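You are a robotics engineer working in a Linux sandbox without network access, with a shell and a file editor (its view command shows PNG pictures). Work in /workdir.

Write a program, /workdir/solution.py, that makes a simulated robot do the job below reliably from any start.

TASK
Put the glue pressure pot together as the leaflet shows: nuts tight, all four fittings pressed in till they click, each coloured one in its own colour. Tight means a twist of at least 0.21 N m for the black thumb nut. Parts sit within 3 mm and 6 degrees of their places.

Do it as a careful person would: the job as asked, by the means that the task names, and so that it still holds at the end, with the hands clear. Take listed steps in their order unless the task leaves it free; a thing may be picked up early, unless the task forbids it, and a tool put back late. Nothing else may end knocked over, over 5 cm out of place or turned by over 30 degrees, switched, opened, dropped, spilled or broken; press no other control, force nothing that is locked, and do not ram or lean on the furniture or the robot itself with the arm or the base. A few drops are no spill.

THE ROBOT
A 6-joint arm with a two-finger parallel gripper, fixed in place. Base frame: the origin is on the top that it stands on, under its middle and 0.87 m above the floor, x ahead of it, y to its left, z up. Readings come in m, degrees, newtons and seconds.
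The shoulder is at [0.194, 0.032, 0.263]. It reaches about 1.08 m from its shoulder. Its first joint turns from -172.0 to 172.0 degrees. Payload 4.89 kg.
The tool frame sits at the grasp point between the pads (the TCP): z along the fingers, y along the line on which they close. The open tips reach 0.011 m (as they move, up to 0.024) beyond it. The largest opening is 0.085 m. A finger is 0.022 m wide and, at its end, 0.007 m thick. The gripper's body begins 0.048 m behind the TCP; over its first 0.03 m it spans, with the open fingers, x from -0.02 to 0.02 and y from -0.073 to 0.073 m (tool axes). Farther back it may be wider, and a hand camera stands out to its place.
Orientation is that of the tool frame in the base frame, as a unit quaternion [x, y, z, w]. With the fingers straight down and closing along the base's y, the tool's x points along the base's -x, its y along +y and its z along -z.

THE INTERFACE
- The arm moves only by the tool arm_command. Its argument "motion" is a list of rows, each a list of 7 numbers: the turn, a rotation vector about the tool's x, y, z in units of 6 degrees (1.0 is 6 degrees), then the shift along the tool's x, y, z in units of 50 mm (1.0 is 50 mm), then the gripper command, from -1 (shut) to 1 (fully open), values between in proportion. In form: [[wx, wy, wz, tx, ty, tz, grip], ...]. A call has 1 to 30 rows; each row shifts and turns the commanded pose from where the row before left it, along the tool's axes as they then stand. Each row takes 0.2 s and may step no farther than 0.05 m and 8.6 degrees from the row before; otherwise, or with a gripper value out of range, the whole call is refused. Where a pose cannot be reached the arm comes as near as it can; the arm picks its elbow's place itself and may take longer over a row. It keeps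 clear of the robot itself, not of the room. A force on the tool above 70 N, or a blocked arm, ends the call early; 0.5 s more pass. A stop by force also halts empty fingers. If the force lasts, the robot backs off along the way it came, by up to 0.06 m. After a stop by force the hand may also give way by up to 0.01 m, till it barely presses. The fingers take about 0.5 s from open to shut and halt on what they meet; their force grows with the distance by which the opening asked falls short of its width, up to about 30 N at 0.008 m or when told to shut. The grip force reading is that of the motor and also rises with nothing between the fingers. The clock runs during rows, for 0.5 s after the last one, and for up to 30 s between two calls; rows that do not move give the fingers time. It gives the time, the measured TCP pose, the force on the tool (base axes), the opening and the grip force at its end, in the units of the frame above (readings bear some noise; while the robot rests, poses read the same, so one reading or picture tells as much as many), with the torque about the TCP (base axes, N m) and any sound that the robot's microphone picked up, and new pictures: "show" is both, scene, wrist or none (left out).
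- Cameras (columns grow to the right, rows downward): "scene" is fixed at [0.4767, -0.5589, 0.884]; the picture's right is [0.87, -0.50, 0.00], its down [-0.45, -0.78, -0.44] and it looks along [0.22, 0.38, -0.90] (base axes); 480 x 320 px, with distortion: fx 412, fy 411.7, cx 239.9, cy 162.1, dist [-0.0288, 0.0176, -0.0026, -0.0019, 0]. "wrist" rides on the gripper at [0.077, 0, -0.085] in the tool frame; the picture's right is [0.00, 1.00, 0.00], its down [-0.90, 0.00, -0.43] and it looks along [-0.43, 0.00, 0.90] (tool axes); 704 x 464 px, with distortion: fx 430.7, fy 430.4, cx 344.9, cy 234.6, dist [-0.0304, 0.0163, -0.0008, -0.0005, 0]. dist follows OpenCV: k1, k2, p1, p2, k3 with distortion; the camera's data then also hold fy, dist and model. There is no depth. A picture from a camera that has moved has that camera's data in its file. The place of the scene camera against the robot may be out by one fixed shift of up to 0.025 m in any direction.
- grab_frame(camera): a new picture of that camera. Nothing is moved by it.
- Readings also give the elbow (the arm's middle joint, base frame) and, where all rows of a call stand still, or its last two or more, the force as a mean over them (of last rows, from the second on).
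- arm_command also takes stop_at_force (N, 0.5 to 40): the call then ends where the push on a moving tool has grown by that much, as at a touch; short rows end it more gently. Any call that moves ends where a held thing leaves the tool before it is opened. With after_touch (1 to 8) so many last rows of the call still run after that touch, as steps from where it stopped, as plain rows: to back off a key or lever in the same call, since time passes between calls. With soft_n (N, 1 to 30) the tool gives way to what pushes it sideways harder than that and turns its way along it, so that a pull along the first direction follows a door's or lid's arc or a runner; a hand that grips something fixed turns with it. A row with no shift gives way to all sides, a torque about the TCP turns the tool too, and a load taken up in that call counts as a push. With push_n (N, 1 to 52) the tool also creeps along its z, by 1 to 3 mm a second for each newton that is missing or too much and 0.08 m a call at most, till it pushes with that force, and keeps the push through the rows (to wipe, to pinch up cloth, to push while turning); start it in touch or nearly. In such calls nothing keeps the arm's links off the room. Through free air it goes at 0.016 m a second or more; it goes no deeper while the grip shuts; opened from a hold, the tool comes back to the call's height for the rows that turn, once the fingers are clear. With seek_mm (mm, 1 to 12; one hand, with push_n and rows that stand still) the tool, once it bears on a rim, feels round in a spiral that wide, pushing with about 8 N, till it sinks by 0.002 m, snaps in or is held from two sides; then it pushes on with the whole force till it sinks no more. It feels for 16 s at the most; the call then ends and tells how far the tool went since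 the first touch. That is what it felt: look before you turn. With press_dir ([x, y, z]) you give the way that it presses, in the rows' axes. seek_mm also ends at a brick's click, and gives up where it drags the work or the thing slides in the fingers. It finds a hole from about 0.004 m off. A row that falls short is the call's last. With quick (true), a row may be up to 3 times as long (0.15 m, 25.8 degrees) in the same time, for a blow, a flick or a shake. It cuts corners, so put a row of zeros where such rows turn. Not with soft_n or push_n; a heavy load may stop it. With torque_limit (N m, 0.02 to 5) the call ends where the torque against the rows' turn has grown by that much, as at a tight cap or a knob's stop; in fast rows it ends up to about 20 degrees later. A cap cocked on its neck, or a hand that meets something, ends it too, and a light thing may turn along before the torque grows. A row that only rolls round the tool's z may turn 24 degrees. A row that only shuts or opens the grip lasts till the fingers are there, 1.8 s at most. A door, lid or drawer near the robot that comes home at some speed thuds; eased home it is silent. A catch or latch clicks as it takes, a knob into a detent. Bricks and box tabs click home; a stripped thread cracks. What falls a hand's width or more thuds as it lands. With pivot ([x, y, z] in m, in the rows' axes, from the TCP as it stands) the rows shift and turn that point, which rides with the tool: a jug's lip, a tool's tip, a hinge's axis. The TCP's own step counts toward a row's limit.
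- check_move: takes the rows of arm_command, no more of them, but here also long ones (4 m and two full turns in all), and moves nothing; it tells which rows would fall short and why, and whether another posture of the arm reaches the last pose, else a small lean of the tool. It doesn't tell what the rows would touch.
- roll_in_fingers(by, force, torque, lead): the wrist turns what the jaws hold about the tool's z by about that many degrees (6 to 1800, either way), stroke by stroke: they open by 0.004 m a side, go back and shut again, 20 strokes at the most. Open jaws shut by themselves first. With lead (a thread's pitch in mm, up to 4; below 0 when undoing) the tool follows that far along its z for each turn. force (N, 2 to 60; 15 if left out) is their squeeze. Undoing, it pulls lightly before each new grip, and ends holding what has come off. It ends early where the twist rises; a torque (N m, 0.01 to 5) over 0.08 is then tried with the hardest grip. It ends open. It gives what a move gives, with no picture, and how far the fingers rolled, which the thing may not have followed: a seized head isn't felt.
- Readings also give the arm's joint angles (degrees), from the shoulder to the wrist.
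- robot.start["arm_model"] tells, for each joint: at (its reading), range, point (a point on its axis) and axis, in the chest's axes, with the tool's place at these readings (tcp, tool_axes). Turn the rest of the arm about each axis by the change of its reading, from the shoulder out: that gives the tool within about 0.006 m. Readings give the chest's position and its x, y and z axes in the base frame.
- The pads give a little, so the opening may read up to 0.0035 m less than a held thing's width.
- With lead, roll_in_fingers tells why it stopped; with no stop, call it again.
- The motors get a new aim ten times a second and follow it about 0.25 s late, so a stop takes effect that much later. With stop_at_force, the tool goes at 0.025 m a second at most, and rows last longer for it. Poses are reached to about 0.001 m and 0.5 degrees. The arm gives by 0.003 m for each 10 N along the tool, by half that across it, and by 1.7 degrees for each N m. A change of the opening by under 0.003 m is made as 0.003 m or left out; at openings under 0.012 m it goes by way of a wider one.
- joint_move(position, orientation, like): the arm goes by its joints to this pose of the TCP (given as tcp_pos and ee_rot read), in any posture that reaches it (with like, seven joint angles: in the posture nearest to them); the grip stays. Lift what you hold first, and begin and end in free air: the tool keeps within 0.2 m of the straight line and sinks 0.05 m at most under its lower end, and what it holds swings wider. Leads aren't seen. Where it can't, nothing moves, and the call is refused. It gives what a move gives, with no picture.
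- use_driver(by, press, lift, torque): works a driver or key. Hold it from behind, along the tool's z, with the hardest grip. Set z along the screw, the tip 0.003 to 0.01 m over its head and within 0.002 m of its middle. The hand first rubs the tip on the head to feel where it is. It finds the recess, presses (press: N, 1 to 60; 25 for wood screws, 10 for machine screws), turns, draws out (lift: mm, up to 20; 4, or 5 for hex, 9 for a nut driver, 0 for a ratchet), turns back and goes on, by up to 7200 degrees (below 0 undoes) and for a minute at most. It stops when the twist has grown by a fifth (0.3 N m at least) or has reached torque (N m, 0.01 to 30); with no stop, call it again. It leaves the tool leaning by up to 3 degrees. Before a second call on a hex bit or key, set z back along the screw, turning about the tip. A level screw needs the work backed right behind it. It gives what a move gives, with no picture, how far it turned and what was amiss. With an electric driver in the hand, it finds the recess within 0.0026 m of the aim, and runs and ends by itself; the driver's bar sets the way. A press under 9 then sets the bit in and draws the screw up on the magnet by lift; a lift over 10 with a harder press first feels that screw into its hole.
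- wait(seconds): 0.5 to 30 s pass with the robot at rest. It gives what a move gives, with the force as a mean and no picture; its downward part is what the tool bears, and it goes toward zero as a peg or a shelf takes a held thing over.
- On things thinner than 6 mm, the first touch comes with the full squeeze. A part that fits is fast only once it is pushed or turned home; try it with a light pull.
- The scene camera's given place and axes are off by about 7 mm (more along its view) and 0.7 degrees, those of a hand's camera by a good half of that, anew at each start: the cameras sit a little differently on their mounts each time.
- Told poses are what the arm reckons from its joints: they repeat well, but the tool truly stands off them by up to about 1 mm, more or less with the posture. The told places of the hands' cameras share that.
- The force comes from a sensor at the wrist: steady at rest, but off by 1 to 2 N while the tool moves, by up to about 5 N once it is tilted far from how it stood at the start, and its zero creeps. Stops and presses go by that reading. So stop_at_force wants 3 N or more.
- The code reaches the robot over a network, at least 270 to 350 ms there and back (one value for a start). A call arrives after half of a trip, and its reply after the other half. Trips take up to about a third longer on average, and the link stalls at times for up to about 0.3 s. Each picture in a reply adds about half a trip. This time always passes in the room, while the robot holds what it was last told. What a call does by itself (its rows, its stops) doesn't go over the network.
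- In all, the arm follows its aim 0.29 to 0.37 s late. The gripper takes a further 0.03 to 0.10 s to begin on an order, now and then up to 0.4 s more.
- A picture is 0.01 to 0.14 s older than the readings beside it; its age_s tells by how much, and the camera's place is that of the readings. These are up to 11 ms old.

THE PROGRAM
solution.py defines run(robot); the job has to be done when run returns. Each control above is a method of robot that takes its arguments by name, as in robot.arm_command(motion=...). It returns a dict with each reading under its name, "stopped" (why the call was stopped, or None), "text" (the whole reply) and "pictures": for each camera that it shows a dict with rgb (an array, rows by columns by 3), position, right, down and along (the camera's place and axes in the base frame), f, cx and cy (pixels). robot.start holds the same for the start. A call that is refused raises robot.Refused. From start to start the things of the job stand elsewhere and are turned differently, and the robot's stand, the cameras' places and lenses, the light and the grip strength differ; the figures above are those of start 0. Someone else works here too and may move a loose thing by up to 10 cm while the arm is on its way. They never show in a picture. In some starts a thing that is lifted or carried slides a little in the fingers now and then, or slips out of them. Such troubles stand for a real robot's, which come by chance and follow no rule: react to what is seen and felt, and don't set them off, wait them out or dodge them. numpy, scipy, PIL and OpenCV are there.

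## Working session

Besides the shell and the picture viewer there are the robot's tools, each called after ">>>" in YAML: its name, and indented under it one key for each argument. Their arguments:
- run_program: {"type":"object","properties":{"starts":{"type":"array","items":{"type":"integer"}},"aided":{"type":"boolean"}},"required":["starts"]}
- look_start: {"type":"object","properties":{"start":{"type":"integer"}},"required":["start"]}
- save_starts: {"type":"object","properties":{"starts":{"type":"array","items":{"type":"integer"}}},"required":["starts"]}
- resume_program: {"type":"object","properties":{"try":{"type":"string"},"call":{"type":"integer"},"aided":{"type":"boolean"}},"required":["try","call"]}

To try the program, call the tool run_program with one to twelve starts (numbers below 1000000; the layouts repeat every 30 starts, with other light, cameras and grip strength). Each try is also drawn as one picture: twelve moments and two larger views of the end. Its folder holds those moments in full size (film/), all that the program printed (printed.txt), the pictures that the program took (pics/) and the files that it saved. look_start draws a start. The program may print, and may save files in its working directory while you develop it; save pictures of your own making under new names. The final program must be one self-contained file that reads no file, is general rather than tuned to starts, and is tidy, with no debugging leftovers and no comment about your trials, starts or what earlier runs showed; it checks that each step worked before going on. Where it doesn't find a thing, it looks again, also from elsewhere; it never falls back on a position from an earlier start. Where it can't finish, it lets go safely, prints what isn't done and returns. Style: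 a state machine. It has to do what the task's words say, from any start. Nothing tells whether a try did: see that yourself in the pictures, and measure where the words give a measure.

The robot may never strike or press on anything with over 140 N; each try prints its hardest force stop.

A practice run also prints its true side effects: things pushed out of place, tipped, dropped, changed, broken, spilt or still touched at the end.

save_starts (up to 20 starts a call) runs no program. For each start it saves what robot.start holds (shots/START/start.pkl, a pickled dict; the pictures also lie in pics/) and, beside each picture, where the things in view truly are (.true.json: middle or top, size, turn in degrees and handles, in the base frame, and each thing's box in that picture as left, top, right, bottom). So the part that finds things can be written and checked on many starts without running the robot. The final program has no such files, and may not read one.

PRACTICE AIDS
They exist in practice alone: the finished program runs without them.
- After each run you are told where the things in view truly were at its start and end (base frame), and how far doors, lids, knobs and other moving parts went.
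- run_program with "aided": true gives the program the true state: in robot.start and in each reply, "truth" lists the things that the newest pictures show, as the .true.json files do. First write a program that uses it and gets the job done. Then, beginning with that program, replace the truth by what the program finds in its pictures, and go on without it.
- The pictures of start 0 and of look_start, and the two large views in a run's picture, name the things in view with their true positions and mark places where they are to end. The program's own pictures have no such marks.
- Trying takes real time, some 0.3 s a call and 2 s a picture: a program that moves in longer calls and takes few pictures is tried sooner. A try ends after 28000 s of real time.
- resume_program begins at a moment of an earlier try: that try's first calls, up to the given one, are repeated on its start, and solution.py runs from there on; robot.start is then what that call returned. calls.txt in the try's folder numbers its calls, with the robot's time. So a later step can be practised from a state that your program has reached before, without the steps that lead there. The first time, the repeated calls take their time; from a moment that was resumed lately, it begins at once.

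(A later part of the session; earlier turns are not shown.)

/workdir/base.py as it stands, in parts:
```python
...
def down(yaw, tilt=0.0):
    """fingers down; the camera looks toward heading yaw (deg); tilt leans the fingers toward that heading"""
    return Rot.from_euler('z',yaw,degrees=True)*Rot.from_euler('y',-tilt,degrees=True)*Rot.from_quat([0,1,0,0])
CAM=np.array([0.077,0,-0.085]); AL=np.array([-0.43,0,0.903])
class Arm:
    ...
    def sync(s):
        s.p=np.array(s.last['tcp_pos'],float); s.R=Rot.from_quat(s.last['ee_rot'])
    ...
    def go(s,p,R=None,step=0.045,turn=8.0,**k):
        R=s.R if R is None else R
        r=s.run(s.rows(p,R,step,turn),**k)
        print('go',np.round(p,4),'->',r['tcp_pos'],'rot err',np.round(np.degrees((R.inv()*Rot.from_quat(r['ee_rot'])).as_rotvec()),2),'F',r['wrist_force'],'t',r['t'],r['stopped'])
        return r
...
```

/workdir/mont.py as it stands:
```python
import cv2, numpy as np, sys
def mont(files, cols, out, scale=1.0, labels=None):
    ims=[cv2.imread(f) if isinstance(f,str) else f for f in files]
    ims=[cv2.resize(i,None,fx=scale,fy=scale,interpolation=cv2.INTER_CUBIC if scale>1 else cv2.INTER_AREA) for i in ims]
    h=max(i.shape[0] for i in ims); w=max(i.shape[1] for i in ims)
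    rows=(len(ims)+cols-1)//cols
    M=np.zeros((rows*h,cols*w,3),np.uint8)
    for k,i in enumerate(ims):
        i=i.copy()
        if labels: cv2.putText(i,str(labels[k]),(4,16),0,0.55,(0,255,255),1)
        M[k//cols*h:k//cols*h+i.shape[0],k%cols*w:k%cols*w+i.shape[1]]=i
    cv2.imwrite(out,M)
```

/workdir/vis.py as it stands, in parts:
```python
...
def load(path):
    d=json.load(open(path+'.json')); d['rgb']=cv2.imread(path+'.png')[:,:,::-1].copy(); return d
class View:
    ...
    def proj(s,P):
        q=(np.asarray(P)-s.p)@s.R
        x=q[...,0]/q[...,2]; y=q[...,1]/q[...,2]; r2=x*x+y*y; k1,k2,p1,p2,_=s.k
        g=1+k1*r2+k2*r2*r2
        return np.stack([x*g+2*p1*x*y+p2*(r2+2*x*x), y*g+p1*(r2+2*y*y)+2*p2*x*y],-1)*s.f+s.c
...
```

View /workdir/tmp/o.png

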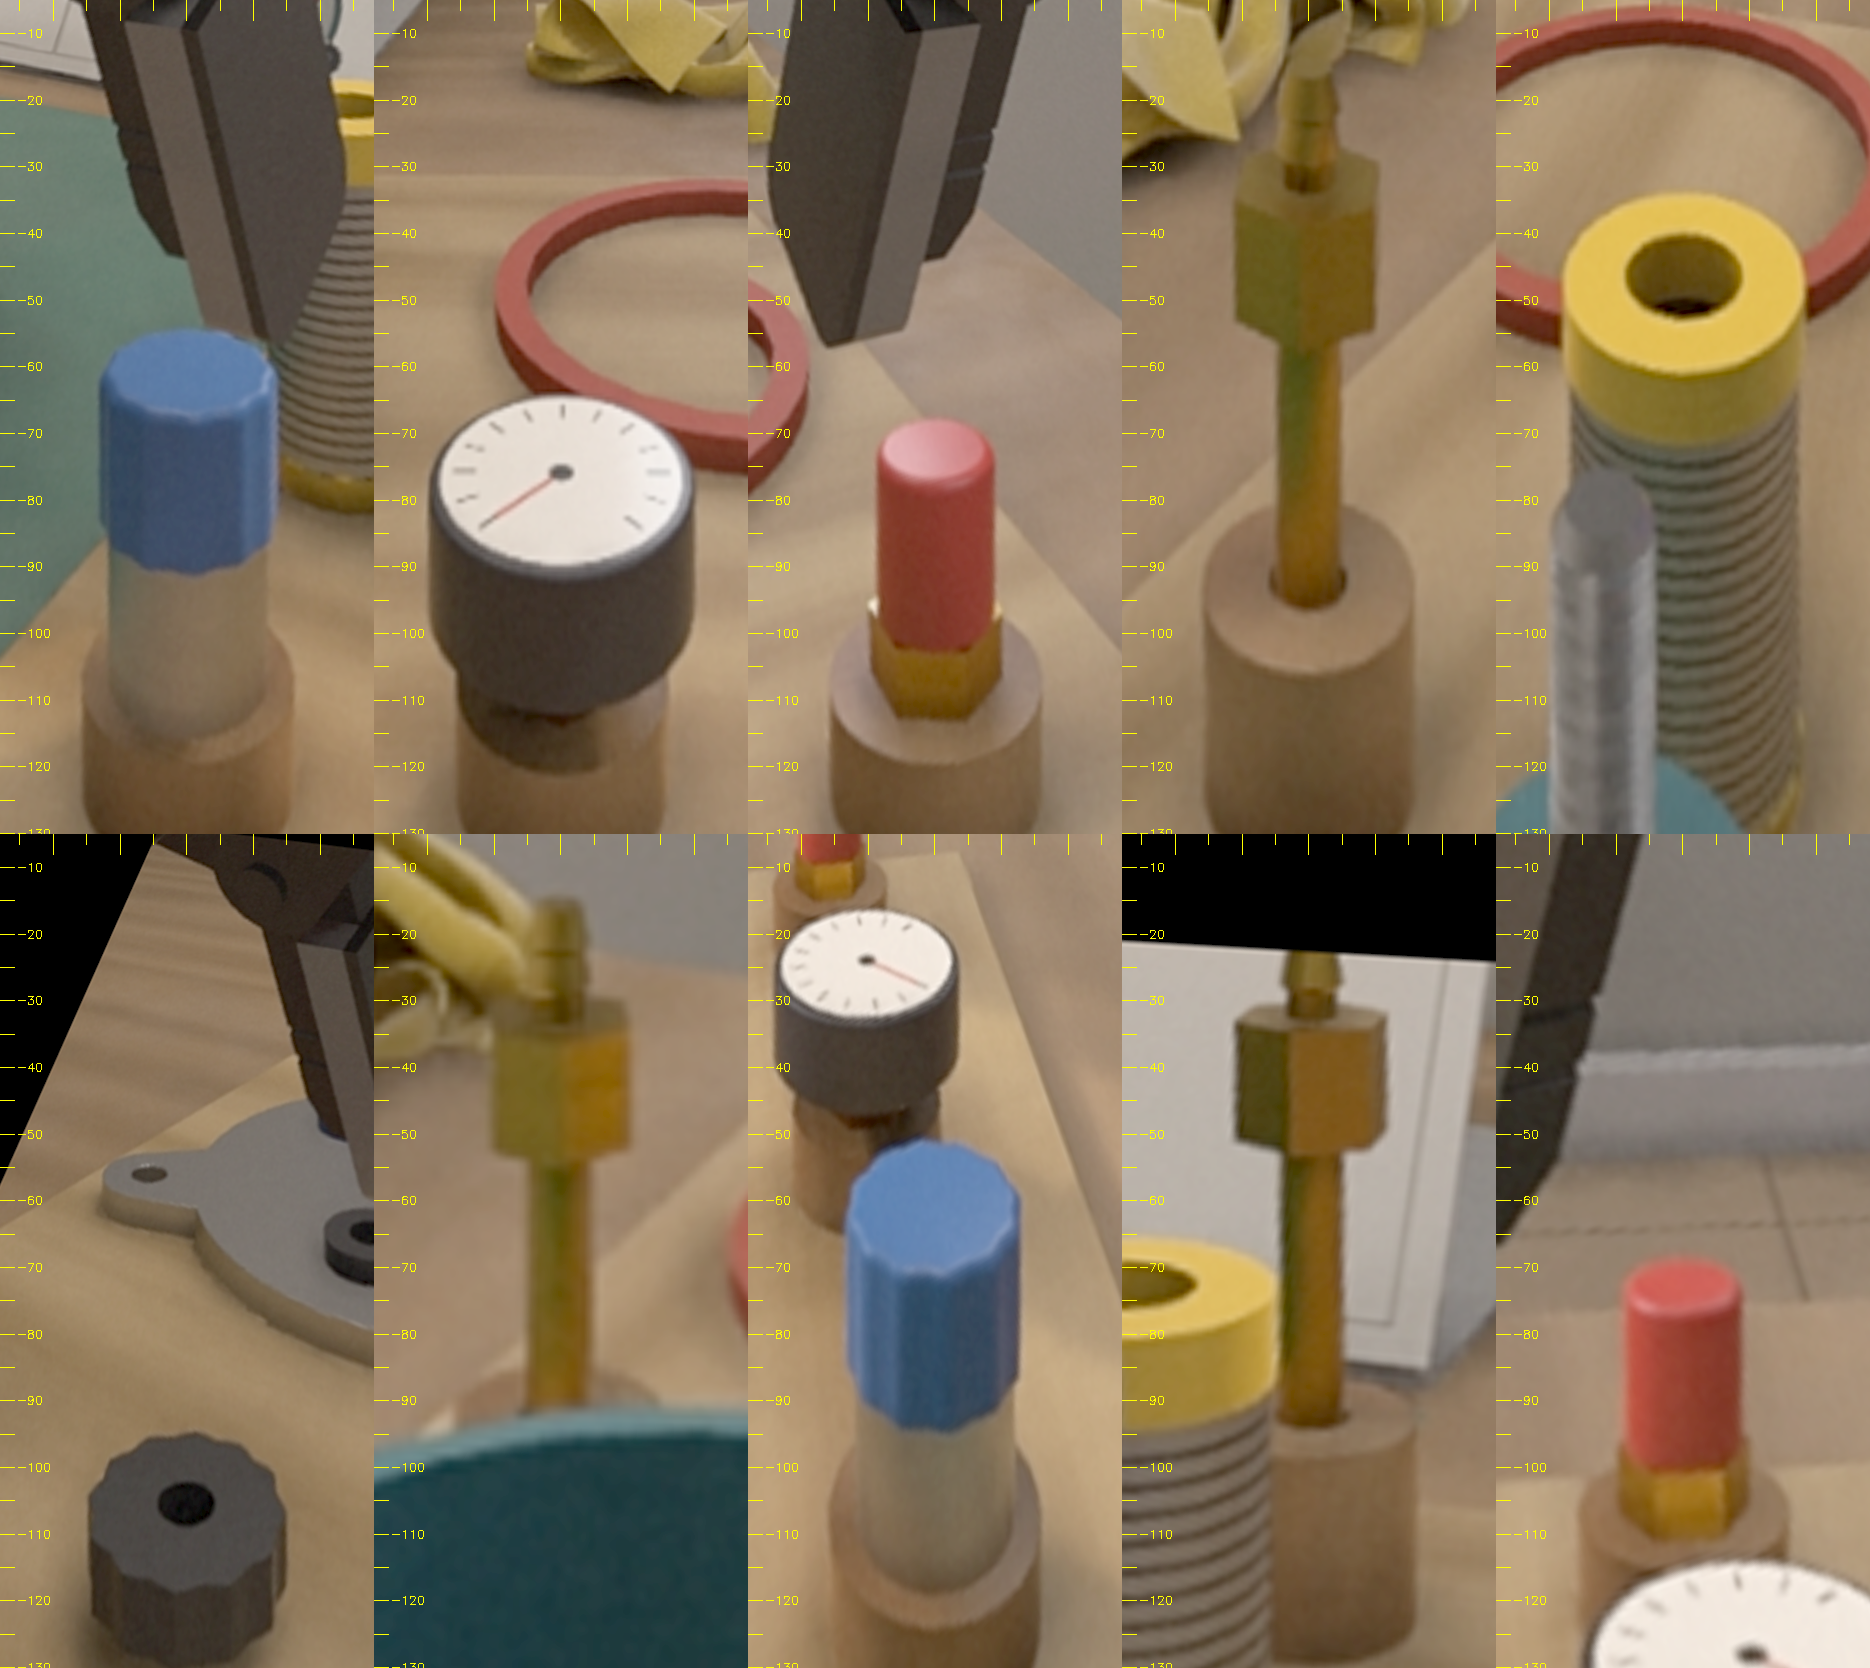

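```bash
cd /workdir; cat > fing.py <<'E'
from ba_gen import *
import pickle
for i in (0,1,2,3,17,25):
    d=pickle.load(open(f'shots/{i}/start.pkl','rb')); w=d['pictures']['wrist']; R=Rot.from_quat(d['ee_rot'])
    print(R.inv().apply(w['position']-d['tcp_pos']).round(4),R.inv().apply(w['along']).round(4),w['cx'],w['cy'],w['dist'],w['rgb'].shape)
ims=[]
for i in (5,144,145,146,147,148,149):
    d=load('runs/005_start0/pics/%03d_wrist'%i)
    d.update(position=[0.0767,0,-0.0847],right=[0,1,0],down=[-0.9029,0,-0.4299],along=[-0.4299,0,0.9029])
    v=View(d,he); res=0.0002
    y,z=np.meshgrid(np.arange(-0.075,0.075,res),np.arange(-0.04,0.03,res))
    uv=v.proj(np.stack([0*y+0.011,y,z],-1)).astype('float32'); im=cv2.remap(v.rgb[:,:,::-1].copy(),uv[...,0],uv[...,1],cv2.INTER_CUBIC)
    im=(255*(im/255.)**0.6).astype('uint8')
    for zz in range(-40,30,10): cv2.line(im,(0,int((zz+40)/0.2)),(750,int((zz+40)/0.2)),(0,255,255) if zz else (0,0,255),1)
    for yy in range(-70,80,10): cv2.line(im,(int((yy+75)/0.2),0),(int((yy+75)/0.2),350),(0,255,255) if yy else (0,0,255),1)
    ims.append(im)
mont(ims,2,'tmp/o.png',scale=1.25)
E
python3 fing.py
cat > kin.py <<'E'
import numpy as np, pickle
from scipy.spatial.transform import Rotation as Rot
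from base import down
d=pickle.load(open('shots/0/start.pkl','rb')); m=d['arm_model']
J=[0,1,3,4,5,6]; at=np.radians(m['at'])[J]; P=np.array(m['point'])[J]+d['chest position']; A=np.array(m['axis'])[J]; lim=np.radians(m['range'])[J]
tcp=np.array(m['tcp'])+d['chest position']; TA=np.array(m['tool_axes']).T
def fk(q):
    R=np.eye(3); t=np.zeros(3); ps=[]; ax=[]
    for i in range(6):
        ps.append(R@P[i]+t); ax.append(R@A[i])
        Ri=Rot.from_rotvec(A[i]*(q[i]-at[i])).as_matrix(); t=R@(P[i]-Ri@P[i])+t; R=R@Ri
    return R@tcp+t,R@TA,np.array(ps),np.array(ax)
def ik(p,R,q):
    q=q.copy()
    for it in range(60):
        p0,R0,ps,ax=fk(q); e=np.r_[p-p0,0.3*Rot.from_matrix(R@R0.T).as_rotvec()]
        if np.linalg.norm(e)<1e-4: return q
        Jm=np.r_[np.cross(ax,p0-ps).T,0.3*ax.T]
        dq=np.linalg.solve(Jm.T@Jm+1e-5*np.eye(6),Jm.T@e); q=np.clip(q+dq*min(1,0.4/np.abs(dq).max()),lim[:,0],lim[:,1])
    return None
if __name__=='__main__':
  q0=np.radians([-35,50,60,100,90,0])
  for name,tip in (('red',[0.918,-0.532,-0.088]),('red far',[0.935,-0.527,-0.088]),('gauge',[0.858,-0.472,-0.09]),('gasket',[0.928,-0.388,-0.12]),('riser',[0.914,-0.288,-0.045])):
    for yaw in (-60,-45,-32,-20,-5):
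      for t in range(0,70,2):
        R=down(yaw,t).as_matrix(); p=np.array(tip)-R[:,2]*0.016
        q=ik(p,R,q0)
        if q is not None and q[2]>np.radians(8):
            print(name,yaw,t,np.degrees(q).round(),fk(q)[2][3:].round(3).tolist()); break
      else: print(name,yaw,'none')
E
python3 kin.py
```

```text
[ 0.0767 -0.0003 -0.0846] [-4.299e-01  1.000e-04  9.029e-01] 344.9 234.6 [-0.0304  0.0163 -0.0008 -0.0005  0.    ] (464, 704, 3)
[ 0.0771  0.0002 -0.0846] [-0.4301  0.0011  0.9028] 344.9 234.6 [-0.0304  0.0163 -0.0008 -0.0005  0.    ] (464, 704, 3)
[ 0.0766 -0.0001 -0.0845] [-0.4301 -0.0011  0.9028] 344.9 234.6 [-0.0304  0.0163 -0.0008 -0.0005  0.    ] (464, 704, 3)
[ 0.0763 -0.0001 -0.0839] [-4.309e-01  7.000e-04  9.024e-01] 344.9 234.6 [-0.0304  0.0163 -0.0008 -0.0005  0.    ] (464, 704, 3)
[ 0.077   0.0002 -0.0844] [-4.290e-01 -6.000e-04  9.033e-01] 344.9 234.6 [-0.0304  0.0163 -0.0008 -0.0005  0.    ] (464, 704, 3)
[ 0.0769  0.0002 -0.0845] [-4.313e-01 -2.000e-04  9.022e-01] 344.9 234.6 [-0.0304  0.0163 -0.0008 -0.0005  0.    ] (464, 704, 3)
red -60 32 [-36.  99.   8. 137. 102.  20.] [[0.704, -0.465, 0.081], [0.78, -0.362, 0.081], [0.876, -0.459, 0.046]]
red -45 28 [-39.  96.  13. 137.  93.   6.] [[0.684, -0.49, 0.093], [0.763, -0.391, 0.093], [0.866, -0.48, 0.052]]
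red -32 26 [-40.  96.  12. 133.  86.  -8.] [[0.671, -0.51, 0.1], [0.753, -0.414, 0.1], [0.859, -0.495, 0.054]]
red -20 26 [-42.  97.  10. 131.  81. -20.] [[0.659, -0.527, 0.103], [0.744, -0.433, 0.103], [0.853, -0.508, 0.054]]
red -5 30 [-44.  96.  12. 132.  72. -35.] [[0.636, -0.548, 0.095], [0.724, -0.457, 0.095], [0.839, -0.525, 0.049]]
red far -60 none
red far -45 34 [-38.  98.  13. 144.  94.   6.] [[0.69, -0.475, 0.07], [0.767, -0.374, 0.07], [0.872, -0.464, 0.043]]
red far -32 30 [-40.  99.   8. 137.  86.  -7.] [[0.678, -0.501, 0.086], [0.759, -0.403, 0.086], [0.868, -0.485, 0.049]]
red far -20 32 [-41.  97.  13. 140.  79. -18.] [[0.658, -0.518, 0.081], [0.742, -0.423, 0.081], [0.856, -0.498, 0.046]]
red far -5 36 [-44.  98.  11. 139.  68. -33.] [[0.633, -0.545, 0.072], [0.721, -0.453, 0.072], [0.842, -0.519, 0.04]]
gauge -60 4 [-39.  89.  17. 110.  91.  21.] [[0.692, -0.494, 0.161], [0.771, -0.394, 0.161], [0.852, -0.462, 0.068]]
gauge -45 2 [-39.  93.   9. 104.  90.   6.] [[0.694, -0.502, 0.164], [0.774, -0.403, 0.164], [0.854, -0.468, 0.068]]
gauge -32 2 [-39.  92.   9. 104.  90.  -7.] [[0.693, -0.503, 0.164], [0.773, -0.404, 0.164], [0.853, -0.469, 0.068]]
gauge -20 2 [-39.  93.   9. 104.  89. -19.] [[0.692, -0.504, 0.165], [0.772, -0.406, 0.165], [0.853, -0.47, 0.068]]
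gauge -5 4 [-40.  89.  18. 110.  88. -34.] [[0.682, -0.505, 0.162], [0.763, -0.407, 0.162], [0.847, -0.471, 0.068]]
gasket -60 12 [-31.  95.  11. 117.  96.  29.] [[0.752, -0.401, 0.114], [0.817, -0.292, 0.114], [0.912, -0.36, 0.035]]
gasket -45 10 [-32.  95.  10. 115.  92.  13.] [[0.746, -0.413, 0.117], [0.812, -0.305, 0.117], [0.909, -0.369, 0.036]]
gasket -32 10 [-32.  94.  14. 118.  90.  -0.] [[0.739, -0.419, 0.117], [0.807, -0.312, 0.117], [0.905, -0.373, 0.036]]
gasket -20 10 [-33.  94.  14. 118.  88. -13.] [[0.734, -0.426, 0.117], [0.803, -0.319, 0.117], [0.902, -0.379, 0.036]]
gasket -5 10 [-33.  94.  12. 115.  85. -28.] [[0.731, -0.435, 0.119], [0.801, -0.33, 0.119], [0.901, -0.386, 0.036]]
riser -60 0 [-27.  80.  28. 108.  90.  33.] [[0.767, -0.355, 0.213], [0.825, -0.242, 0.213], [0.914, -0.288, 0.113]]
riser -45 0 [-27.  80.  28. 108.  90.  18.] [[0.767, -0.355, 0.213], [0.825, -0.242, 0.213], [0.914, -0.288, 0.113]]
riser -32 0 [-27.  80.  28. 108.  90.   5.] [[0.767, -0.355, 0.213], [0.825, -0.242, 0.213], [0.914, -0.288, 0.113]]
riser -20 0 [-27.  80.  28. 108.  90.  -7.] [[0.767, -0.355, 0.213], [0.825, -0.242, 0.213], [0.914, -0.288, 0.113]]
riser -5 0 [-27.  80.  28. 108.  90. -22.] [[0.767, -0.355, 0.213], [0.825, -0.242, 0.213], [0.914, -0.288, 0.113]]
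```

View /workdir/tmp/o.png

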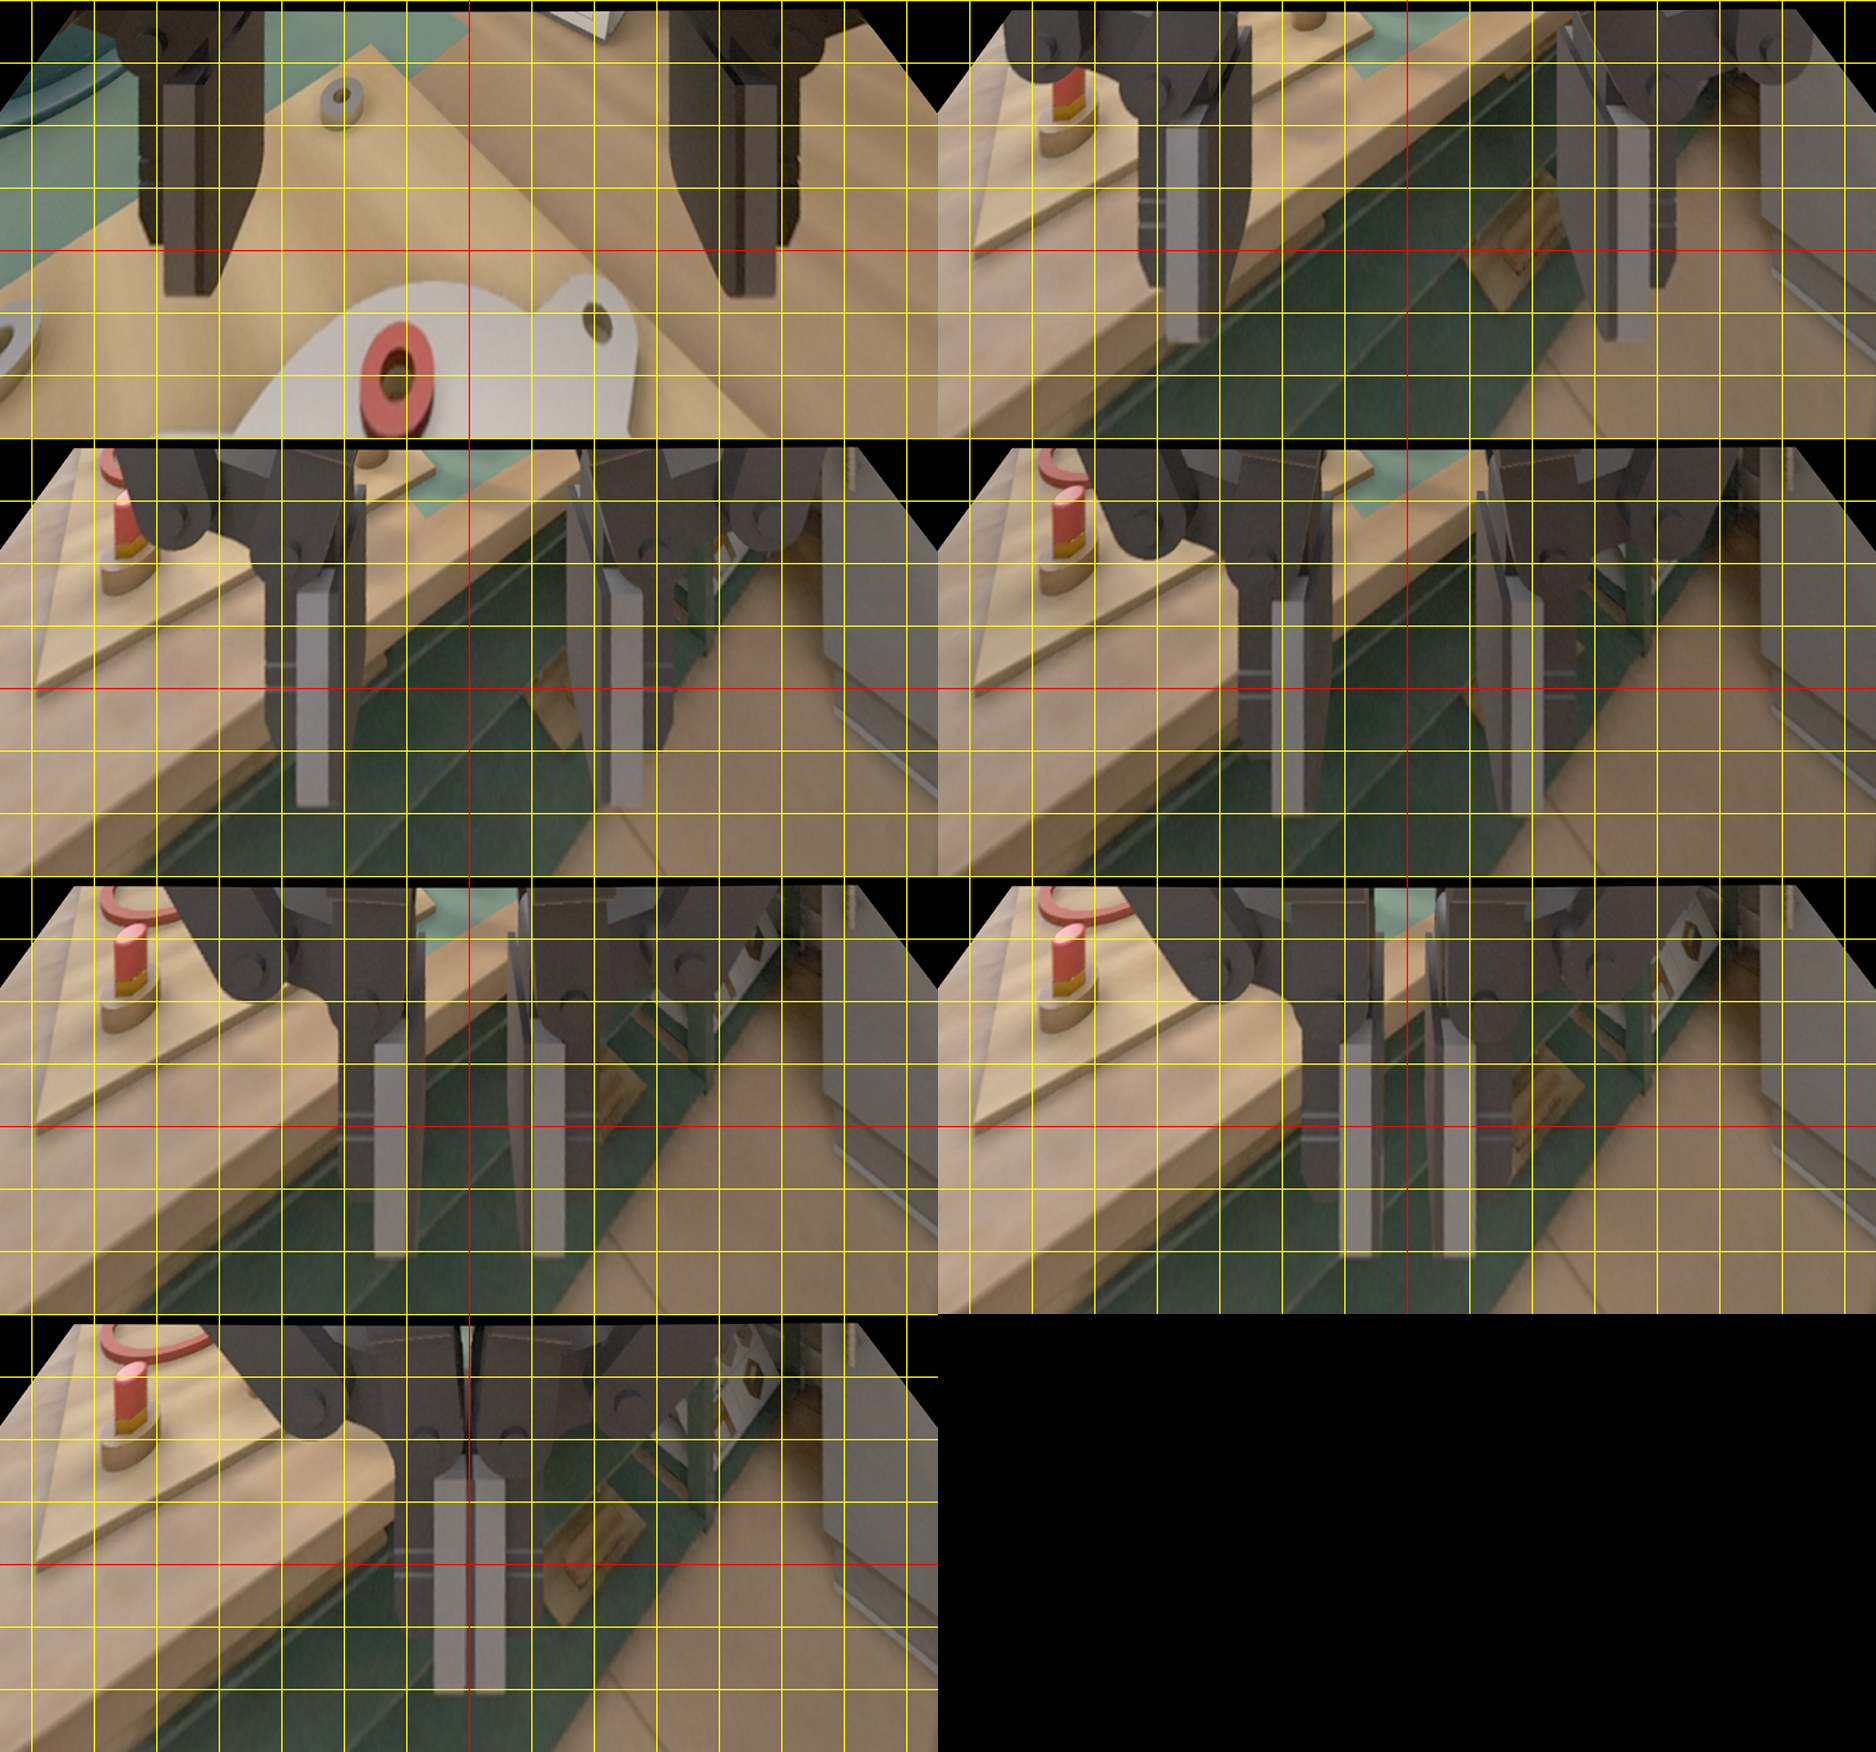

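```bash
cd /workdir; cat > chk.py <<'E'
from vis import *
from base import *
import pickle
L=[0.544,0.029,-0.11]; P=[0.73,-0.227,-0.01]
plan=[(L,)+k for k in ((0,0.22,0),(0,0.3,-25),(70,0.22,-25),(70,0.22,0),(140,0.22,0),(-70,0.22,0),(-70,0.2,-25),(-140,0.22,0),(-140,0.3,-10))]+[(P,)+k for k in ((-140,0.22,0),(-80,0.22,0),(-20,0.22,0),(-20,0.22,-25),(45,0.22,0),(45,0.26,25),(110,0.22,0))]
for i,(T,yaw,d,t) in zip((5,8,12,15,19,24,28,32,35,40,44,48,51,55,59,62),plan):
    R=down(yaw,t); p=np.array(T)-R.apply(AL*d+CAM)
    v=View(load('runs/005_start0/pics/%03d_wrist'%i))
    M=np.array([[0,1,0],[-0.9029,0,-0.4299],[-0.4299,0,0.9029]]).T
    Rt=Rot.from_matrix(v.R0@M.T); pt=v.p0-Rt.apply([0.0767,0,-0.0846])
    print(i,((pt-p)*1e3).round(2),np.degrees((R.inv()*Rt).as_rotvec()).round(2))
o=[]
for i in range(40):
    d=pickle.load(open(f'shots/{i}/start.pkl','rb')); w=d['pictures']['wrist']; R=Rot.from_quat(d['ee_rot'])
    o.append(np.r_[R.inv().apply(w['position']-d['tcp_pos']),R.inv().apply(w['along']),w['position']-d['tcp_pos'],w['along']])
print(np.mean(o,0).round(5),np.std(o,0).round(5))
E
python3 chk.py
```

```text
5 [-0.08 -0.25  0.36] [-0.03 -0.01 -0.01]
8 [ 0.01 -0.23 -0.26] [-0.11 -0.31 -0.01]
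12 [ 0.18 -0.23 -0.23] [-0.27 -0.18  0.13]
15 [ 0.34 -0.19  0.44] [-0.12 -0.08 -0.07]
19 [ 0.15 -0.18 -0.49] [-0.26 -0.12  0.08]
24 [ 0.23  0.19 -0.41] [ 0.03 -0.18  0.06]
28 [ 0.45 -0.25 -0.17] [-0.16 -0.27 -0.19]
32 [ 0.33  0.2  -0.69] [-0.12  0.25 -0.08]
35 [ 0.26  0.18 -0.54] [ 0.01 -0.28 -0.05]
40 [ 0.41 -0.03  0.08] [-0.03 -0.18  0.09]
44 [ 0.52  0.55 -0.07] [-0.16 -0.14  0.1 ]
48 [0.42 0.44 0.35] [-0.03 -0.23  0.26]
51 [0.5  0.61 0.06] [ 0.17 -0.17 -0.02]
55 [0.26 0.45 0.55] [0.03 0.21 0.19]
59 [0.56 0.25 0.26] [ 0.18 -0.19  0.07]
62 [ 0.72 -0.17  0.47] [0.11 0.05 0.07]
[ 7.6750e-02  3.0000e-05 -8.4400e-02 -4.3054e-01  6.0000e-05  9.0257e-01
 -7.6770e-02  2.0000e-05  8.4390e-02  4.3068e-01  5.0000e-05 -9.0251e-01] [0.00045 0.00024 0.00078 0.00071 0.00086 0.00034 0.00045 0.00023 0.0008
 0.00098 0.00103 0.00047]
```

```bash
cd /workdir; cat >> base.py <<'E'
MC=np.array([[0,1,0],[-0.9027,0,-0.4303],[-0.4303,0,0.9027]]).T
def campose(d):
    Rt=Rot.from_matrix(np.array([d['right'],d['down'],d['along']]).T@MC.T)
    return np.array(d['position'])-Rt.apply([0.0767,0,-0.0845]),Rt
SKIP=('t:','tcp_pos','ee_rot','wrist_','gripper_w','grasp_f','joint angles','elbow','joints allow','chest')
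def rep(tag,r):
    print(tag,'t',r['t'],'p',r['tcp_pos'],'q',r['ee_rot'],'F',r['wrist_force'],'T',r['wrist_torque'],'w',r['gripper_width'],r['grasp_force'],'|',' / '.join(l for l in r['text'].split('\n') if not l.startswith(SKIP)),'|',r['stopped'],[k for k in r if k not in ('stopped','text','t','tcp_pos','ee_rot','wrist_force','wrist_torque','gripper_width','grasp_force','joint angles','elbow','chest position','chest axes','pictures',"joints allow a turn about the tool's z of",'truth')])
    return r
def G(w): return float(np.clip(w/0.0425-1,-1,1))
def tip(w): return np.interp(w,[0,0.017,0.03,0.042,0.064,0.085],[0.0208,0.0208,0.0201,0.0187,0.0147,0.0073])
E
cat > body.py <<'E'
def run(robot):
    a=Arm(robot)
    def st(p,R=None,still=0):
        R=a.R if R is None else R
        rows=a.rows(p,R)+[[0,0,0,0,0,0,a.grip]]*still
        r=a.run(rows,show='wrist')
        pc,Rc=campose(r['pictures']['wrist'])
        print(np.round(a.p,4),'read',((r['tcp_pos']-a.p)*1e3).round(2),'cam',((pc-a.p)*1e3).round(2),np.degrees((R.inv()*Rc).as_rotvec()).round(2),np.degrees((R.inv()*Rot.from_quat(r['ee_rot'])).as_rotvec()).round(2))
    a.grip=-1
    a.go([0.6,-0.3,0.15],down(-20))
    st([0.7,-0.25,0.1]); st(a.p); st(a.p,still=3)
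    for d in ([0,0,-0.02],[0,0,0],[0,0,-0.005],[0,0,-0.005],[0.0003,0,0],[0.0003,0,0],[0.0003,0,0],[-0.0003,0,0],[-0.0003,0,0],[-0.0003,0,0],[0,0.0003,0],[0,0.0003,0],[0,0.0003,0],[0,-0.0003,0],[0,-0.0003,0],[0,-0.0003,0],[0,0,-0.002],[0,0,-0.002],[0.0004,0,-0.002],[0,0.0004,-0.002],[-0.0004,0,-0.002],[0,-0.0004,-0.002],[0,0,0.03],[0,0,-0.03]):
        st(a.p+d)
    a.go([0.55,-0.09,0.1]); a.go([0.55,-0.09,-0.085])
    for w in (0,0.03):
        a.grip=G(w); a.go(a.p); a.go([0.55,-0.09,-0.092])
        r=rep('touch',a.run(a.rows([0.55,-0.09,-0.11],a.R,step=0.001),stop_at_force=4))
        rep('wait',robot.wait(seconds=0.5))
        a.sync(); a.go(a.p+[0,0,0.012]); a.sync()
E
cat base.py body.py > solution.py
```

```text
(no output)
```

>>> run_program:
  starts: [0]
  aided: true

```text
start 0: the program ran to its end; ended at 60 s after 40 calls; force stops 0; side effects: none; picture: runs/006_start0/film.png
truly, at the start (base frame, m): pressure pot middle [0.73, -0.227, -0.061], turned -21.0 degrees; glue strainer middle [0.854, -0.348, -0.084], turned -45.0 degrees; lid gasket middle [0.982, -0.411, -0.118], turned -45.0 degrees; pressure pot lid middle [0.544, 0.029, -0.107], turned -45.0 degrees; thick washer middle [0.584, -0.12, -0.118], turned -45.0 degrees; thick washer middle [0.628, -0.076, -0.118], turned -45.0 degrees; thick washer middle [0.672, -0.032, -0.118], turned -45.0 degrees; black thumb nut middle [0.405, -0.033, -0.113], turned -45.0 degrees; black thumb nut middle [0.453, -0.081, -0.113], turned -45.0 degrees; black thumb nut middle [0.501, -0.129, -0.113], turned -45.0 degrees; blue air regulator middle [0.798, -0.411, -0.089], turned -45.0 degrees; black pressure gauge middle [0.858, -0.471, -0.097], turned -45.0 degrees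; red safety valve middle [0.918, -0.532, -0.095], turned -45.0 degrees; brass riser pipe middle [0.914, -0.288, -0.068], turned -45.0 degrees
truly, at the end (base frame, m): pressure pot middle [0.73, -0.227, -0.061], turned -21.0 degrees; glue strainer middle [0.854, -0.348, -0.084], turned -45.0 degrees; lid gasket middle [0.982, -0.411, -0.118], turned -45.0 degrees; pressure pot lid middle [0.544, 0.029, -0.107], turned -45.0 degrees; thick washer middle [0.584, -0.12, -0.118], turned -45.0 degrees; thick washer middle [0.628, -0.076, -0.118], turned -45.0 degrees; thick washer middle [0.672, -0.032, -0.118], turned -45.0 degrees; black thumb nut middle [0.453, -0.081, -0.113], turned -45.0 degrees; black thumb nut middle [0.501, -0.129, -0.113], turned -45.0 degrees; blue air regulator middle [0.798, -0.411, -0.089], turned -45.0 degrees; black pressure gauge middle [0.858, -0.471, -0.097], turned -45.0 degrees; red safety valve middle [0.918, -0.532, -0.095], turned -45.0 degrees; brass riser pipe middle [0.914, -0.288, -0.068], turned -45.0 degrees; lid board middle [0.536, -0.03, -0.126], turned -45.0 degrees; pressure pot leaflet middle [0.93, 0.02, 0.003], turned -50.0 degrees
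-0.15 -0.21 -0.3 ]
[ 0.7   -0.25   0.058] read [ 0.  -0.1 -0.3] cam [-0.02 -0.38 -0.25] [-0.06 -0.11 -0.27] [-0.04 -0.23 -0.3 ]
[ 0.7   -0.25   0.088] read [-0.1 -0.1 -0.1] cam [-0.13 -0.04 -0.25] [-0.05 -0.18 -0.25] [-0.04 -0.23 -0.3 ]
[ 0.7   -0.25   0.058] read [0.1 0.1 0. ] cam [-0.28  0.04 -0.  ] [-0.06 -0.07 -0.26] [-0.02 -0.11 -0.3 ]
go [ 0.55 -0.09  0.1 ] -> [0.5494, -0.09, 0.0995] rot err [ 0.05 -0.36 -0.3 ] F [0.1, -0.6, -0.2] t 43.5 None
go [ 0.55  -0.09  -0.085] -> [0.55, -0.0904, -0.0851] rot err [ 0.   0.  -0.3] F [-0.1, -0.2, 0.1] t 45.5 None
go [ 0.55  -0.09  -0.085] -> [0.55, -0.0904, -0.0852] rot err [-0.15 -0.21 -0.3 ] F [0.2, 0.0, 0.0] t 46.6 None
go [ 0.55  -0.09  -0.092] -> [0.5502, -0.0905, -0.0924] rot err [-0.04 -0.23 -0.3 ] F [0.2, 0.1, 0.5] t 47.8 None
touch t 50.3 p [0.5501, -0.0903, -0.0981] q [0.171, 0.985, 0.0, 0.002] F [0.4, -0.4, 0.6] T [0.06, 0.04, 0.02] w 0.0 23.3 | stopped in row 8: the force on the tool changed by as much as was asked; the commanded pose now lies on the row's line, as far along as the tool got | stopped in row 8: the force on the tool changed by as much as was asked; the commanded pose now lies on the row's line, as far along as the tool got ['stopped in row 8']
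wait t 51.6 p [0.5501, -0.0903, -0.0981] q [0.171, 0.985, 0.0, 0.002] F [0.0, -0.3, 0.6] T [0.05, -0.02, 0.01] w 0.0 22.8 | mean force: [0.27, -0.22, 0.42] | None ['mean force']
go [ 0.5501 -0.0903 -0.0861] -> [0.5498, -0.09, -0.0861] rot err [-0.11  0.02  0.  ] F [-0.1, 0.0, -0.5] t 52.8 None
go [ 0.5498 -0.09   -0.0861] -> [0.5498, -0.09, -0.0861] rot err [ 0.11 -0.02  0.47] F [0.2, -0.3, -0.6] t 54.2 None
go [ 0.55  -0.09  -0.092] -> [0.5502, -0.0904, -0.0924] rot err [ 0.11 -0.02  0.47] F [-0.3, -0.2, 0.1] t 55.4 None
touch t 57.5 p [0.55, -0.0903, -0.0961] q [0.175, 0.984, 0.001, 0.001] F [0.1, -0.2, 0.0] T [0.03, 0.0, 0.02] w 0.03 0.1 | stopped in row 6: the force on the tool changed by as much as was asked; the commanded pose now lies on the row's line, as far along as the tool got | stopped in row 6: the force on the tool changed by as much as was asked; the commanded pose now lies on the row's line, as far along as the tool got ['stopped in row 6']
wait t 58.8 p [0.55, -0.0903, -0.0961] q [0.175, 0.984, 0.0, 0.002] F [0.2, -0.2, 0.2] T [0.04, 0.02, 0.01] w 0.03 0.0 | mean force: [0.24, 0.04, 0.11] | None ['mean force']
go [ 0.55   -0.0903 -0.0841] -> [0.5502, -0.0904, -0.0845] rot err [ 0.09 -0.13 -0.  ] F [0.0, -0.2, -0.8] t 60.0 None
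```

```bash
cd /workdir; cat $(ls -d runs/* | tail -1)/printed.txt
```

```text
go [ 0.6  -0.3   0.15] -> [0.6, -0.2998, 0.1501] rot err [-0.02 -0.11 -0.3 ] F [0.3, -0.8, -0.3] t 2.6 None
[ 0.7  -0.25  0.1 ] read [0.3 0.  0.7] cam [-0.01 -0.33  0.58] [-0.04 -0.13 -0.25] [-0.15 -0.21 -0.3 ]
[ 0.7  -0.25  0.1 ] read [-0.2 -0.3 -0.2] cam [-0.12 -0.29 -0.34] [-0.06 -0.12 -0.26] [-0.15 -0.21 -0.3 ]
[ 0.7  -0.25  0.1 ] read [-0.2 -0.2 -0.2] cam [-0.12 -0.29 -0.24] [-0.06 -0.12 -0.26] [-0.15 -0.21 -0.3 ]
[ 0.7  -0.25  0.08] read [ 0.1 -0.2 -0.2] cam [ 0.27 -0.31 -0.15] [-0.04 -0.11 -0.25] [-0.02 -0.11 -0.3 ]
[ 0.7  -0.25  0.08] read [ 0.  -0.1 -0.4] cam [ 0.09 -0.22 -0.22] [-0.05 -0.13 -0.25] [-0.04 -0.23 -0.3 ]
[ 0.7   -0.25   0.075] read [ 0.1 -0.2 -0.1] cam [ 0.21 -0.5  -0.02] [-0.06 -0.14 -0.26] [-0.04 -0.23 -0.3 ]
[ 0.7  -0.25  0.07] read [0. 0. 0.] cam [ 0.07 -0.37 -0.26] [-0.05 -0.1  -0.27] [-0.13 -0.09 -0.3 ]
[ 0.7003 -0.25    0.07  ] read [-0.3  0.  -0.1] cam [-0.11 -0.38 -0.24] [-0.05 -0.12 -0.27] [-0.04 -0.23 -0.3 ]
[ 0.7006 -0.25    0.07  ] read [-0.6 -0.1 -0.1] cam [-0.51 -0.38 -0.24] [-0.05 -0.12 -0.27] [-0.04 -0.23 -0.3 ]
[ 0.7009 -0.25    0.07  ] read [ 0.  -0.6  0. ] cam [ 0.2  -0.9  -0.12] [-0.06 -0.13 -0.25] [-0.04 -0.23 -0.3 ]
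[ 0.7006 -0.25    0.07  ] read [ 0.2 -0.6 -0.1] cam [ 0.4  -0.9  -0.12] [-0.06 -0.13 -0.25] [-0.04 -0.23 -0.3 ]
[ 0.7003 -0.25    0.07  ] read [-0.2 -0.3  0. ] cam [-0.2  -0.39 -0.12] [-0.06 -0.13 -0.26] [-0.04 -0.23 -0.3 ]
[ 0.7  -0.25  0.07] read [ 0.2 -0.3  0. ] cam [ 0.1  -0.39 -0.13] [-0.06 -0.13 -0.26] [-0.04 -0.23 -0.3 ]
[ 0.7    -0.2497  0.07  ] read [ 0.2 -0.6  0. ] cam [ 0.1  -0.69 -0.13] [-0.06 -0.13 -0.26] [-0.04 -0.23 -0.3 ]
[ 0.7    -0.2494  0.07  ] read [ 0.2 -0.9  0. ] cam [ 0.1  -0.99 -0.13] [-0.06 -0.13 -0.26] [-0.04 -0.23 -0.3 ]
[ 0.7    -0.2491  0.07  ] read [-0.1  0.5 -0.2] cam [-0.51  0.21 -0.13] [-0.06 -0.12 -0.26] [-0.04 -0.23 -0.3 ]
[ 0.7    -0.2494  0.07  ] read [-0.1  0.7 -0.2] cam [-0.51  0.42 -0.14] [-0.06 -0.12 -0.26] [-0.15 -0.21 -0.3 ]
[ 0.7    -0.2497  0.07  ] read [ 0.2 -0.5 -0.1] cam [ 0.11 -0.88  0.17] [-0.07 -0.13 -0.26] [-0.15 -0.21 -0.3 ]
[ 0.7  -0.25  0.07] read [ 0.2 -0.2 -0.1] cam [ 0.1  -0.49  0.17] [-0.06 -0.13 -0.26] [-0.04 -0.23 -0.3 ]
[ 0.7   -0.25   0.068] read [ 0.1 -0.2 -0.1] cam [ 0.06 -0.27 -0.27] [-0.05 -0.1  -0.27] [-0.15 -0.21 -0.3 ]
[ 0.7   -0.25   0.066] read [ 0.2  0.1 -0.2] cam [ 0.19  0.01 -0.24] [-0.06 -0.12 -0.26] [-0.15 -0.21 -0.3 ]
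[ 0.7004 -0.25    0.064 ] read [-0.3  0.  -0.2] cam [-0.31 -0.38 -0.34] [-0.06 -0.12 -0.26] [-0.15 -0.21 -0.3 ]
[ 0.7004 -0.2496  0.062 ] read [ 0.1  0.4 -0.2] cam [ 0.08  0.1  -0.14] [-0.04 -0.12 -0.27] [-0.04 -0.23 -0.3 ]
[ 0.7    -0.2496  0.06  ] read [ 0.1 -0.6 -0.1] cam [ 0.09 -0.88 -0.34] [-0.06 -0.12 -0.26] [-0.15 -0.21 -0.3 ]
[ 0.7   -0.25   0.058] read [ 0.  -0.1 -0.3] cam [-0.02 -0.38 -0.25] [-0.06 -0.11 -0.27] [-0.04 -0.23 -0.3 ]
[ 0.7   -0.25   0.088] read [-0.1 -0.1 -0.1] cam [-0.13 -0.04 -0.25] [-0.05 -0.18 -0.25] [-0.04 -0.23 -0.3 ]
[ 0.7   -0.25   0.058] read [0.1 0.1 0. ] cam [-0.28  0.04 -0.  ] [-0.06 -0.07 -0.26] [-0.02 -0.11 -0.3 ]
go [ 0.55 -0.09  0.1 ] -> [0.5494, -0.09, 0.0995] rot err [ 0.05 -0.36 -0.3 ] F [0.1, -0.6, -0.2] t 43.5 None
go [ 0.55  -0.09  -0.085] -> [0.55, -0.0904, -0.0851] rot err [ 0.   0.  -0.3] F [-0.1, -0.2, 0.1] t 45.5 None
go [ 0.55  -0.09  -0.085] -> [0.55, -0.0904, -0.0852] rot err [-0.15 -0.21 -0.3 ] F [0.2, 0.0, 0.0] t 46.6 None
go [ 0.55  -0.09  -0.092] -> [0.5502, -0.0905, -0.0924] rot err [-0.04 -0.23 -0.3 ] F [0.2, 0.1, 0.5] t 47.8 None
touch t 50.3 p [0.5501, -0.0903, -0.0981] q [0.171, 0.985, 0.0, 0.002] F [0.4, -0.4, 0.6] T [0.06, 0.04, 0.02] w 0.0 23.3 | stopped in row 8: the force on the tool changed by as much as was asked; the commanded pose now lies on the row's line, as far along as the tool got | stopped in row 8: the force on the tool changed by as much as was asked; the commanded pose now lies on the row's line, as far along as the tool got ['stopped in row 8']
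wait t 51.6 p [0.5501, -0.0903, -0.0981] q [0.171, 0.985, 0.0, 0.002] F [0.0, -0.3, 0.6] T [0.05, -0.02, 0.01] w 0.0 22.8 | mean force: [0.27, -0.22, 0.42] | None ['mean force']
go [ 0.5501 -0.0903 -0.0861] -> [0.5498, -0.09, -0.0861] rot err [-0.11  0.02  0.  ] F [-0.1, 0.0, -0.5] t 52.8 None
go [ 0.5498 -0.09   -0.0861] -> [0.5498, -0.09, -0.0861] rot err [ 0.11 -0.02  0.47] F [0.2, -0.3, -0.6] t 54.2 None
go [ 0.55  -0.09  -0.092] -> [0.5502, -0.0904, -0.0924] rot err [ 0.11 -0.02  0.47] F [-0.3, -0.2, 0.1] t 55.4 None
touch t 57.5 p [0.55, -0.0903, -0.0961] q [0.175, 0.984, 0.001, 0.001] F [0.1, -0.2, 0.0] T [0.03, 0.0, 0.02] w 0.03 0.1 | stopped in row 6: the force on the tool changed by as much as was asked; the commanded pose now lies on the row's line, as far along as the tool got | stopped in row 6: the force on the tool changed by as much as was asked; the commanded pose now lies on the row's line, as far along as the tool got ['stopped in row 6']
wait t 58.8 p [0.55, -0.0903, -0.0961] q [0.175, 0.984, 0.0, 0.002] F [0.2, -0.2, 0.2] T [0.04, 0.02, 0.01] w 0.03 0.0 | mean force: [0.24, 0.04, 0.11] | None ['mean force']
go [ 0.55   -0.0903 -0.0841] -> [0.5502, -0.0904, -0.0845] rot err [ 0.09 -0.13 -0.  ] F [0.0, -0.2, -0.8] t 60.0 None
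```

```bash
cd /workdir; cat >> base.py <<'E'
def tip(w): return np.interp(w,[0,0.017,0.03,0.042,0.064,0.085],[0.024,0.024,0.0234,0.022,0.018,0.011])
def tr(r,name):
    for x in r.get('truth',[]):
        if name in x['name']: print('   truth',x['name'],x['centre'],'yaw',x['yaw'],'tilt',x['tilt'],x['foot_top_z'],{k:v for k,v in x.items() if k not in('name','centre','yaw','tilt','foot_top_z','size','box')})
POT=np.array([0.72633,-0.23592]); PY=-21.27
def onpot(r,a,z): return np.array([POT[0]+r*math.cos(math.radians(a+PY)),POT[1]+r*math.sin(math.radians(a+PY)),z])
def hop(a,p,R,z=0.08,**k):
    rows=a.rows([a.p[0],a.p[1],max(z,a.p[2])],a.R)+a.rows([p[0],p[1],max(z,p[2])],R)+a.rows(p,R,step=0.03)
    return a.run(rows,**k)
def grip(a,w,**k):
    a.grip=G(w); return a.run([[0,0,0,0,0,0,a.grip]]*2,**k)
E
cat > body.py <<'E'
def run(robot):
    a=Arm(robot)
    sc=robot.start['pictures']['scene']
    a.grip=G(0.03)
    a.go([0.55,-0.35,0.35],down(-30))
    print(a.go([0.66,-0.46,0.52],down(-30,80),show='scene')['joint angles'])
    a.go(a.p,a.R*Rot.from_euler('z',90,degrees=True),show='scene')
    a.go(a.p,down(-30,80))
    a.go([0.6,-0.35,0.3],down(-30))
    # strainer
    R=down(-25); a.grip=G(0.05)
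    p=np.array([0.8544,-0.34805,-0.058+tip(0.036)])
    rep('at',hop(a,p,R))
    rep('grip',grip(a,0,show='wrist'))
    q=np.r_[POT,p[2]+0.006]
    r=rep('hover',hop(a,q+[0,0,0.012],R,z=0.11,show='wrist')); tr(r,'strainer')
    r=rep('down',a.run(a.rows(q-[0,0,0.004],R,step=0.002),stop_at_force=5,show='wrist')); a.sync()
    rep('open',grip(a,0.046))
    r=rep('up',a.go(a.p+[0,0,0.12],show='wrist')); tr(r,'strainer')
    # gasket
    c=np.array([0.98162,-0.4116,-0.114]); d=np.array([math.cos(-0.42),math.sin(-0.42),0])
    R=Rot.from_rotvec(np.cross(d,[0,0,1])*math.radians(12))*down(66)
    g=c-d*0.0593+[0,0,-0.005]
    p=g-R.apply([0,0,0.024]); a.grip=G(0.02)
    hop(a,p-R.apply([0,0,0.04]),R,show='wrist')
    rep('at',a.go(p,show='wrist'))
    r=rep('grip',grip(a,0,show='wrist')); tr(r,'gasket')
    r=rep('lift',a.go(a.p+[0,0,0.03],show='both')); tr(r,'gasket')
    r=rep('hover',hop(a,np.r_[POT,0.06]-d*0.0593,down(66),show='both')); tr(r,'gasket')
    r=rep('hover',a.go(a.p-[0,0,0.04],show='both')); tr(r,'gasket')
E
cat base.py body.py > solution.py
```

```text
(no output)
```

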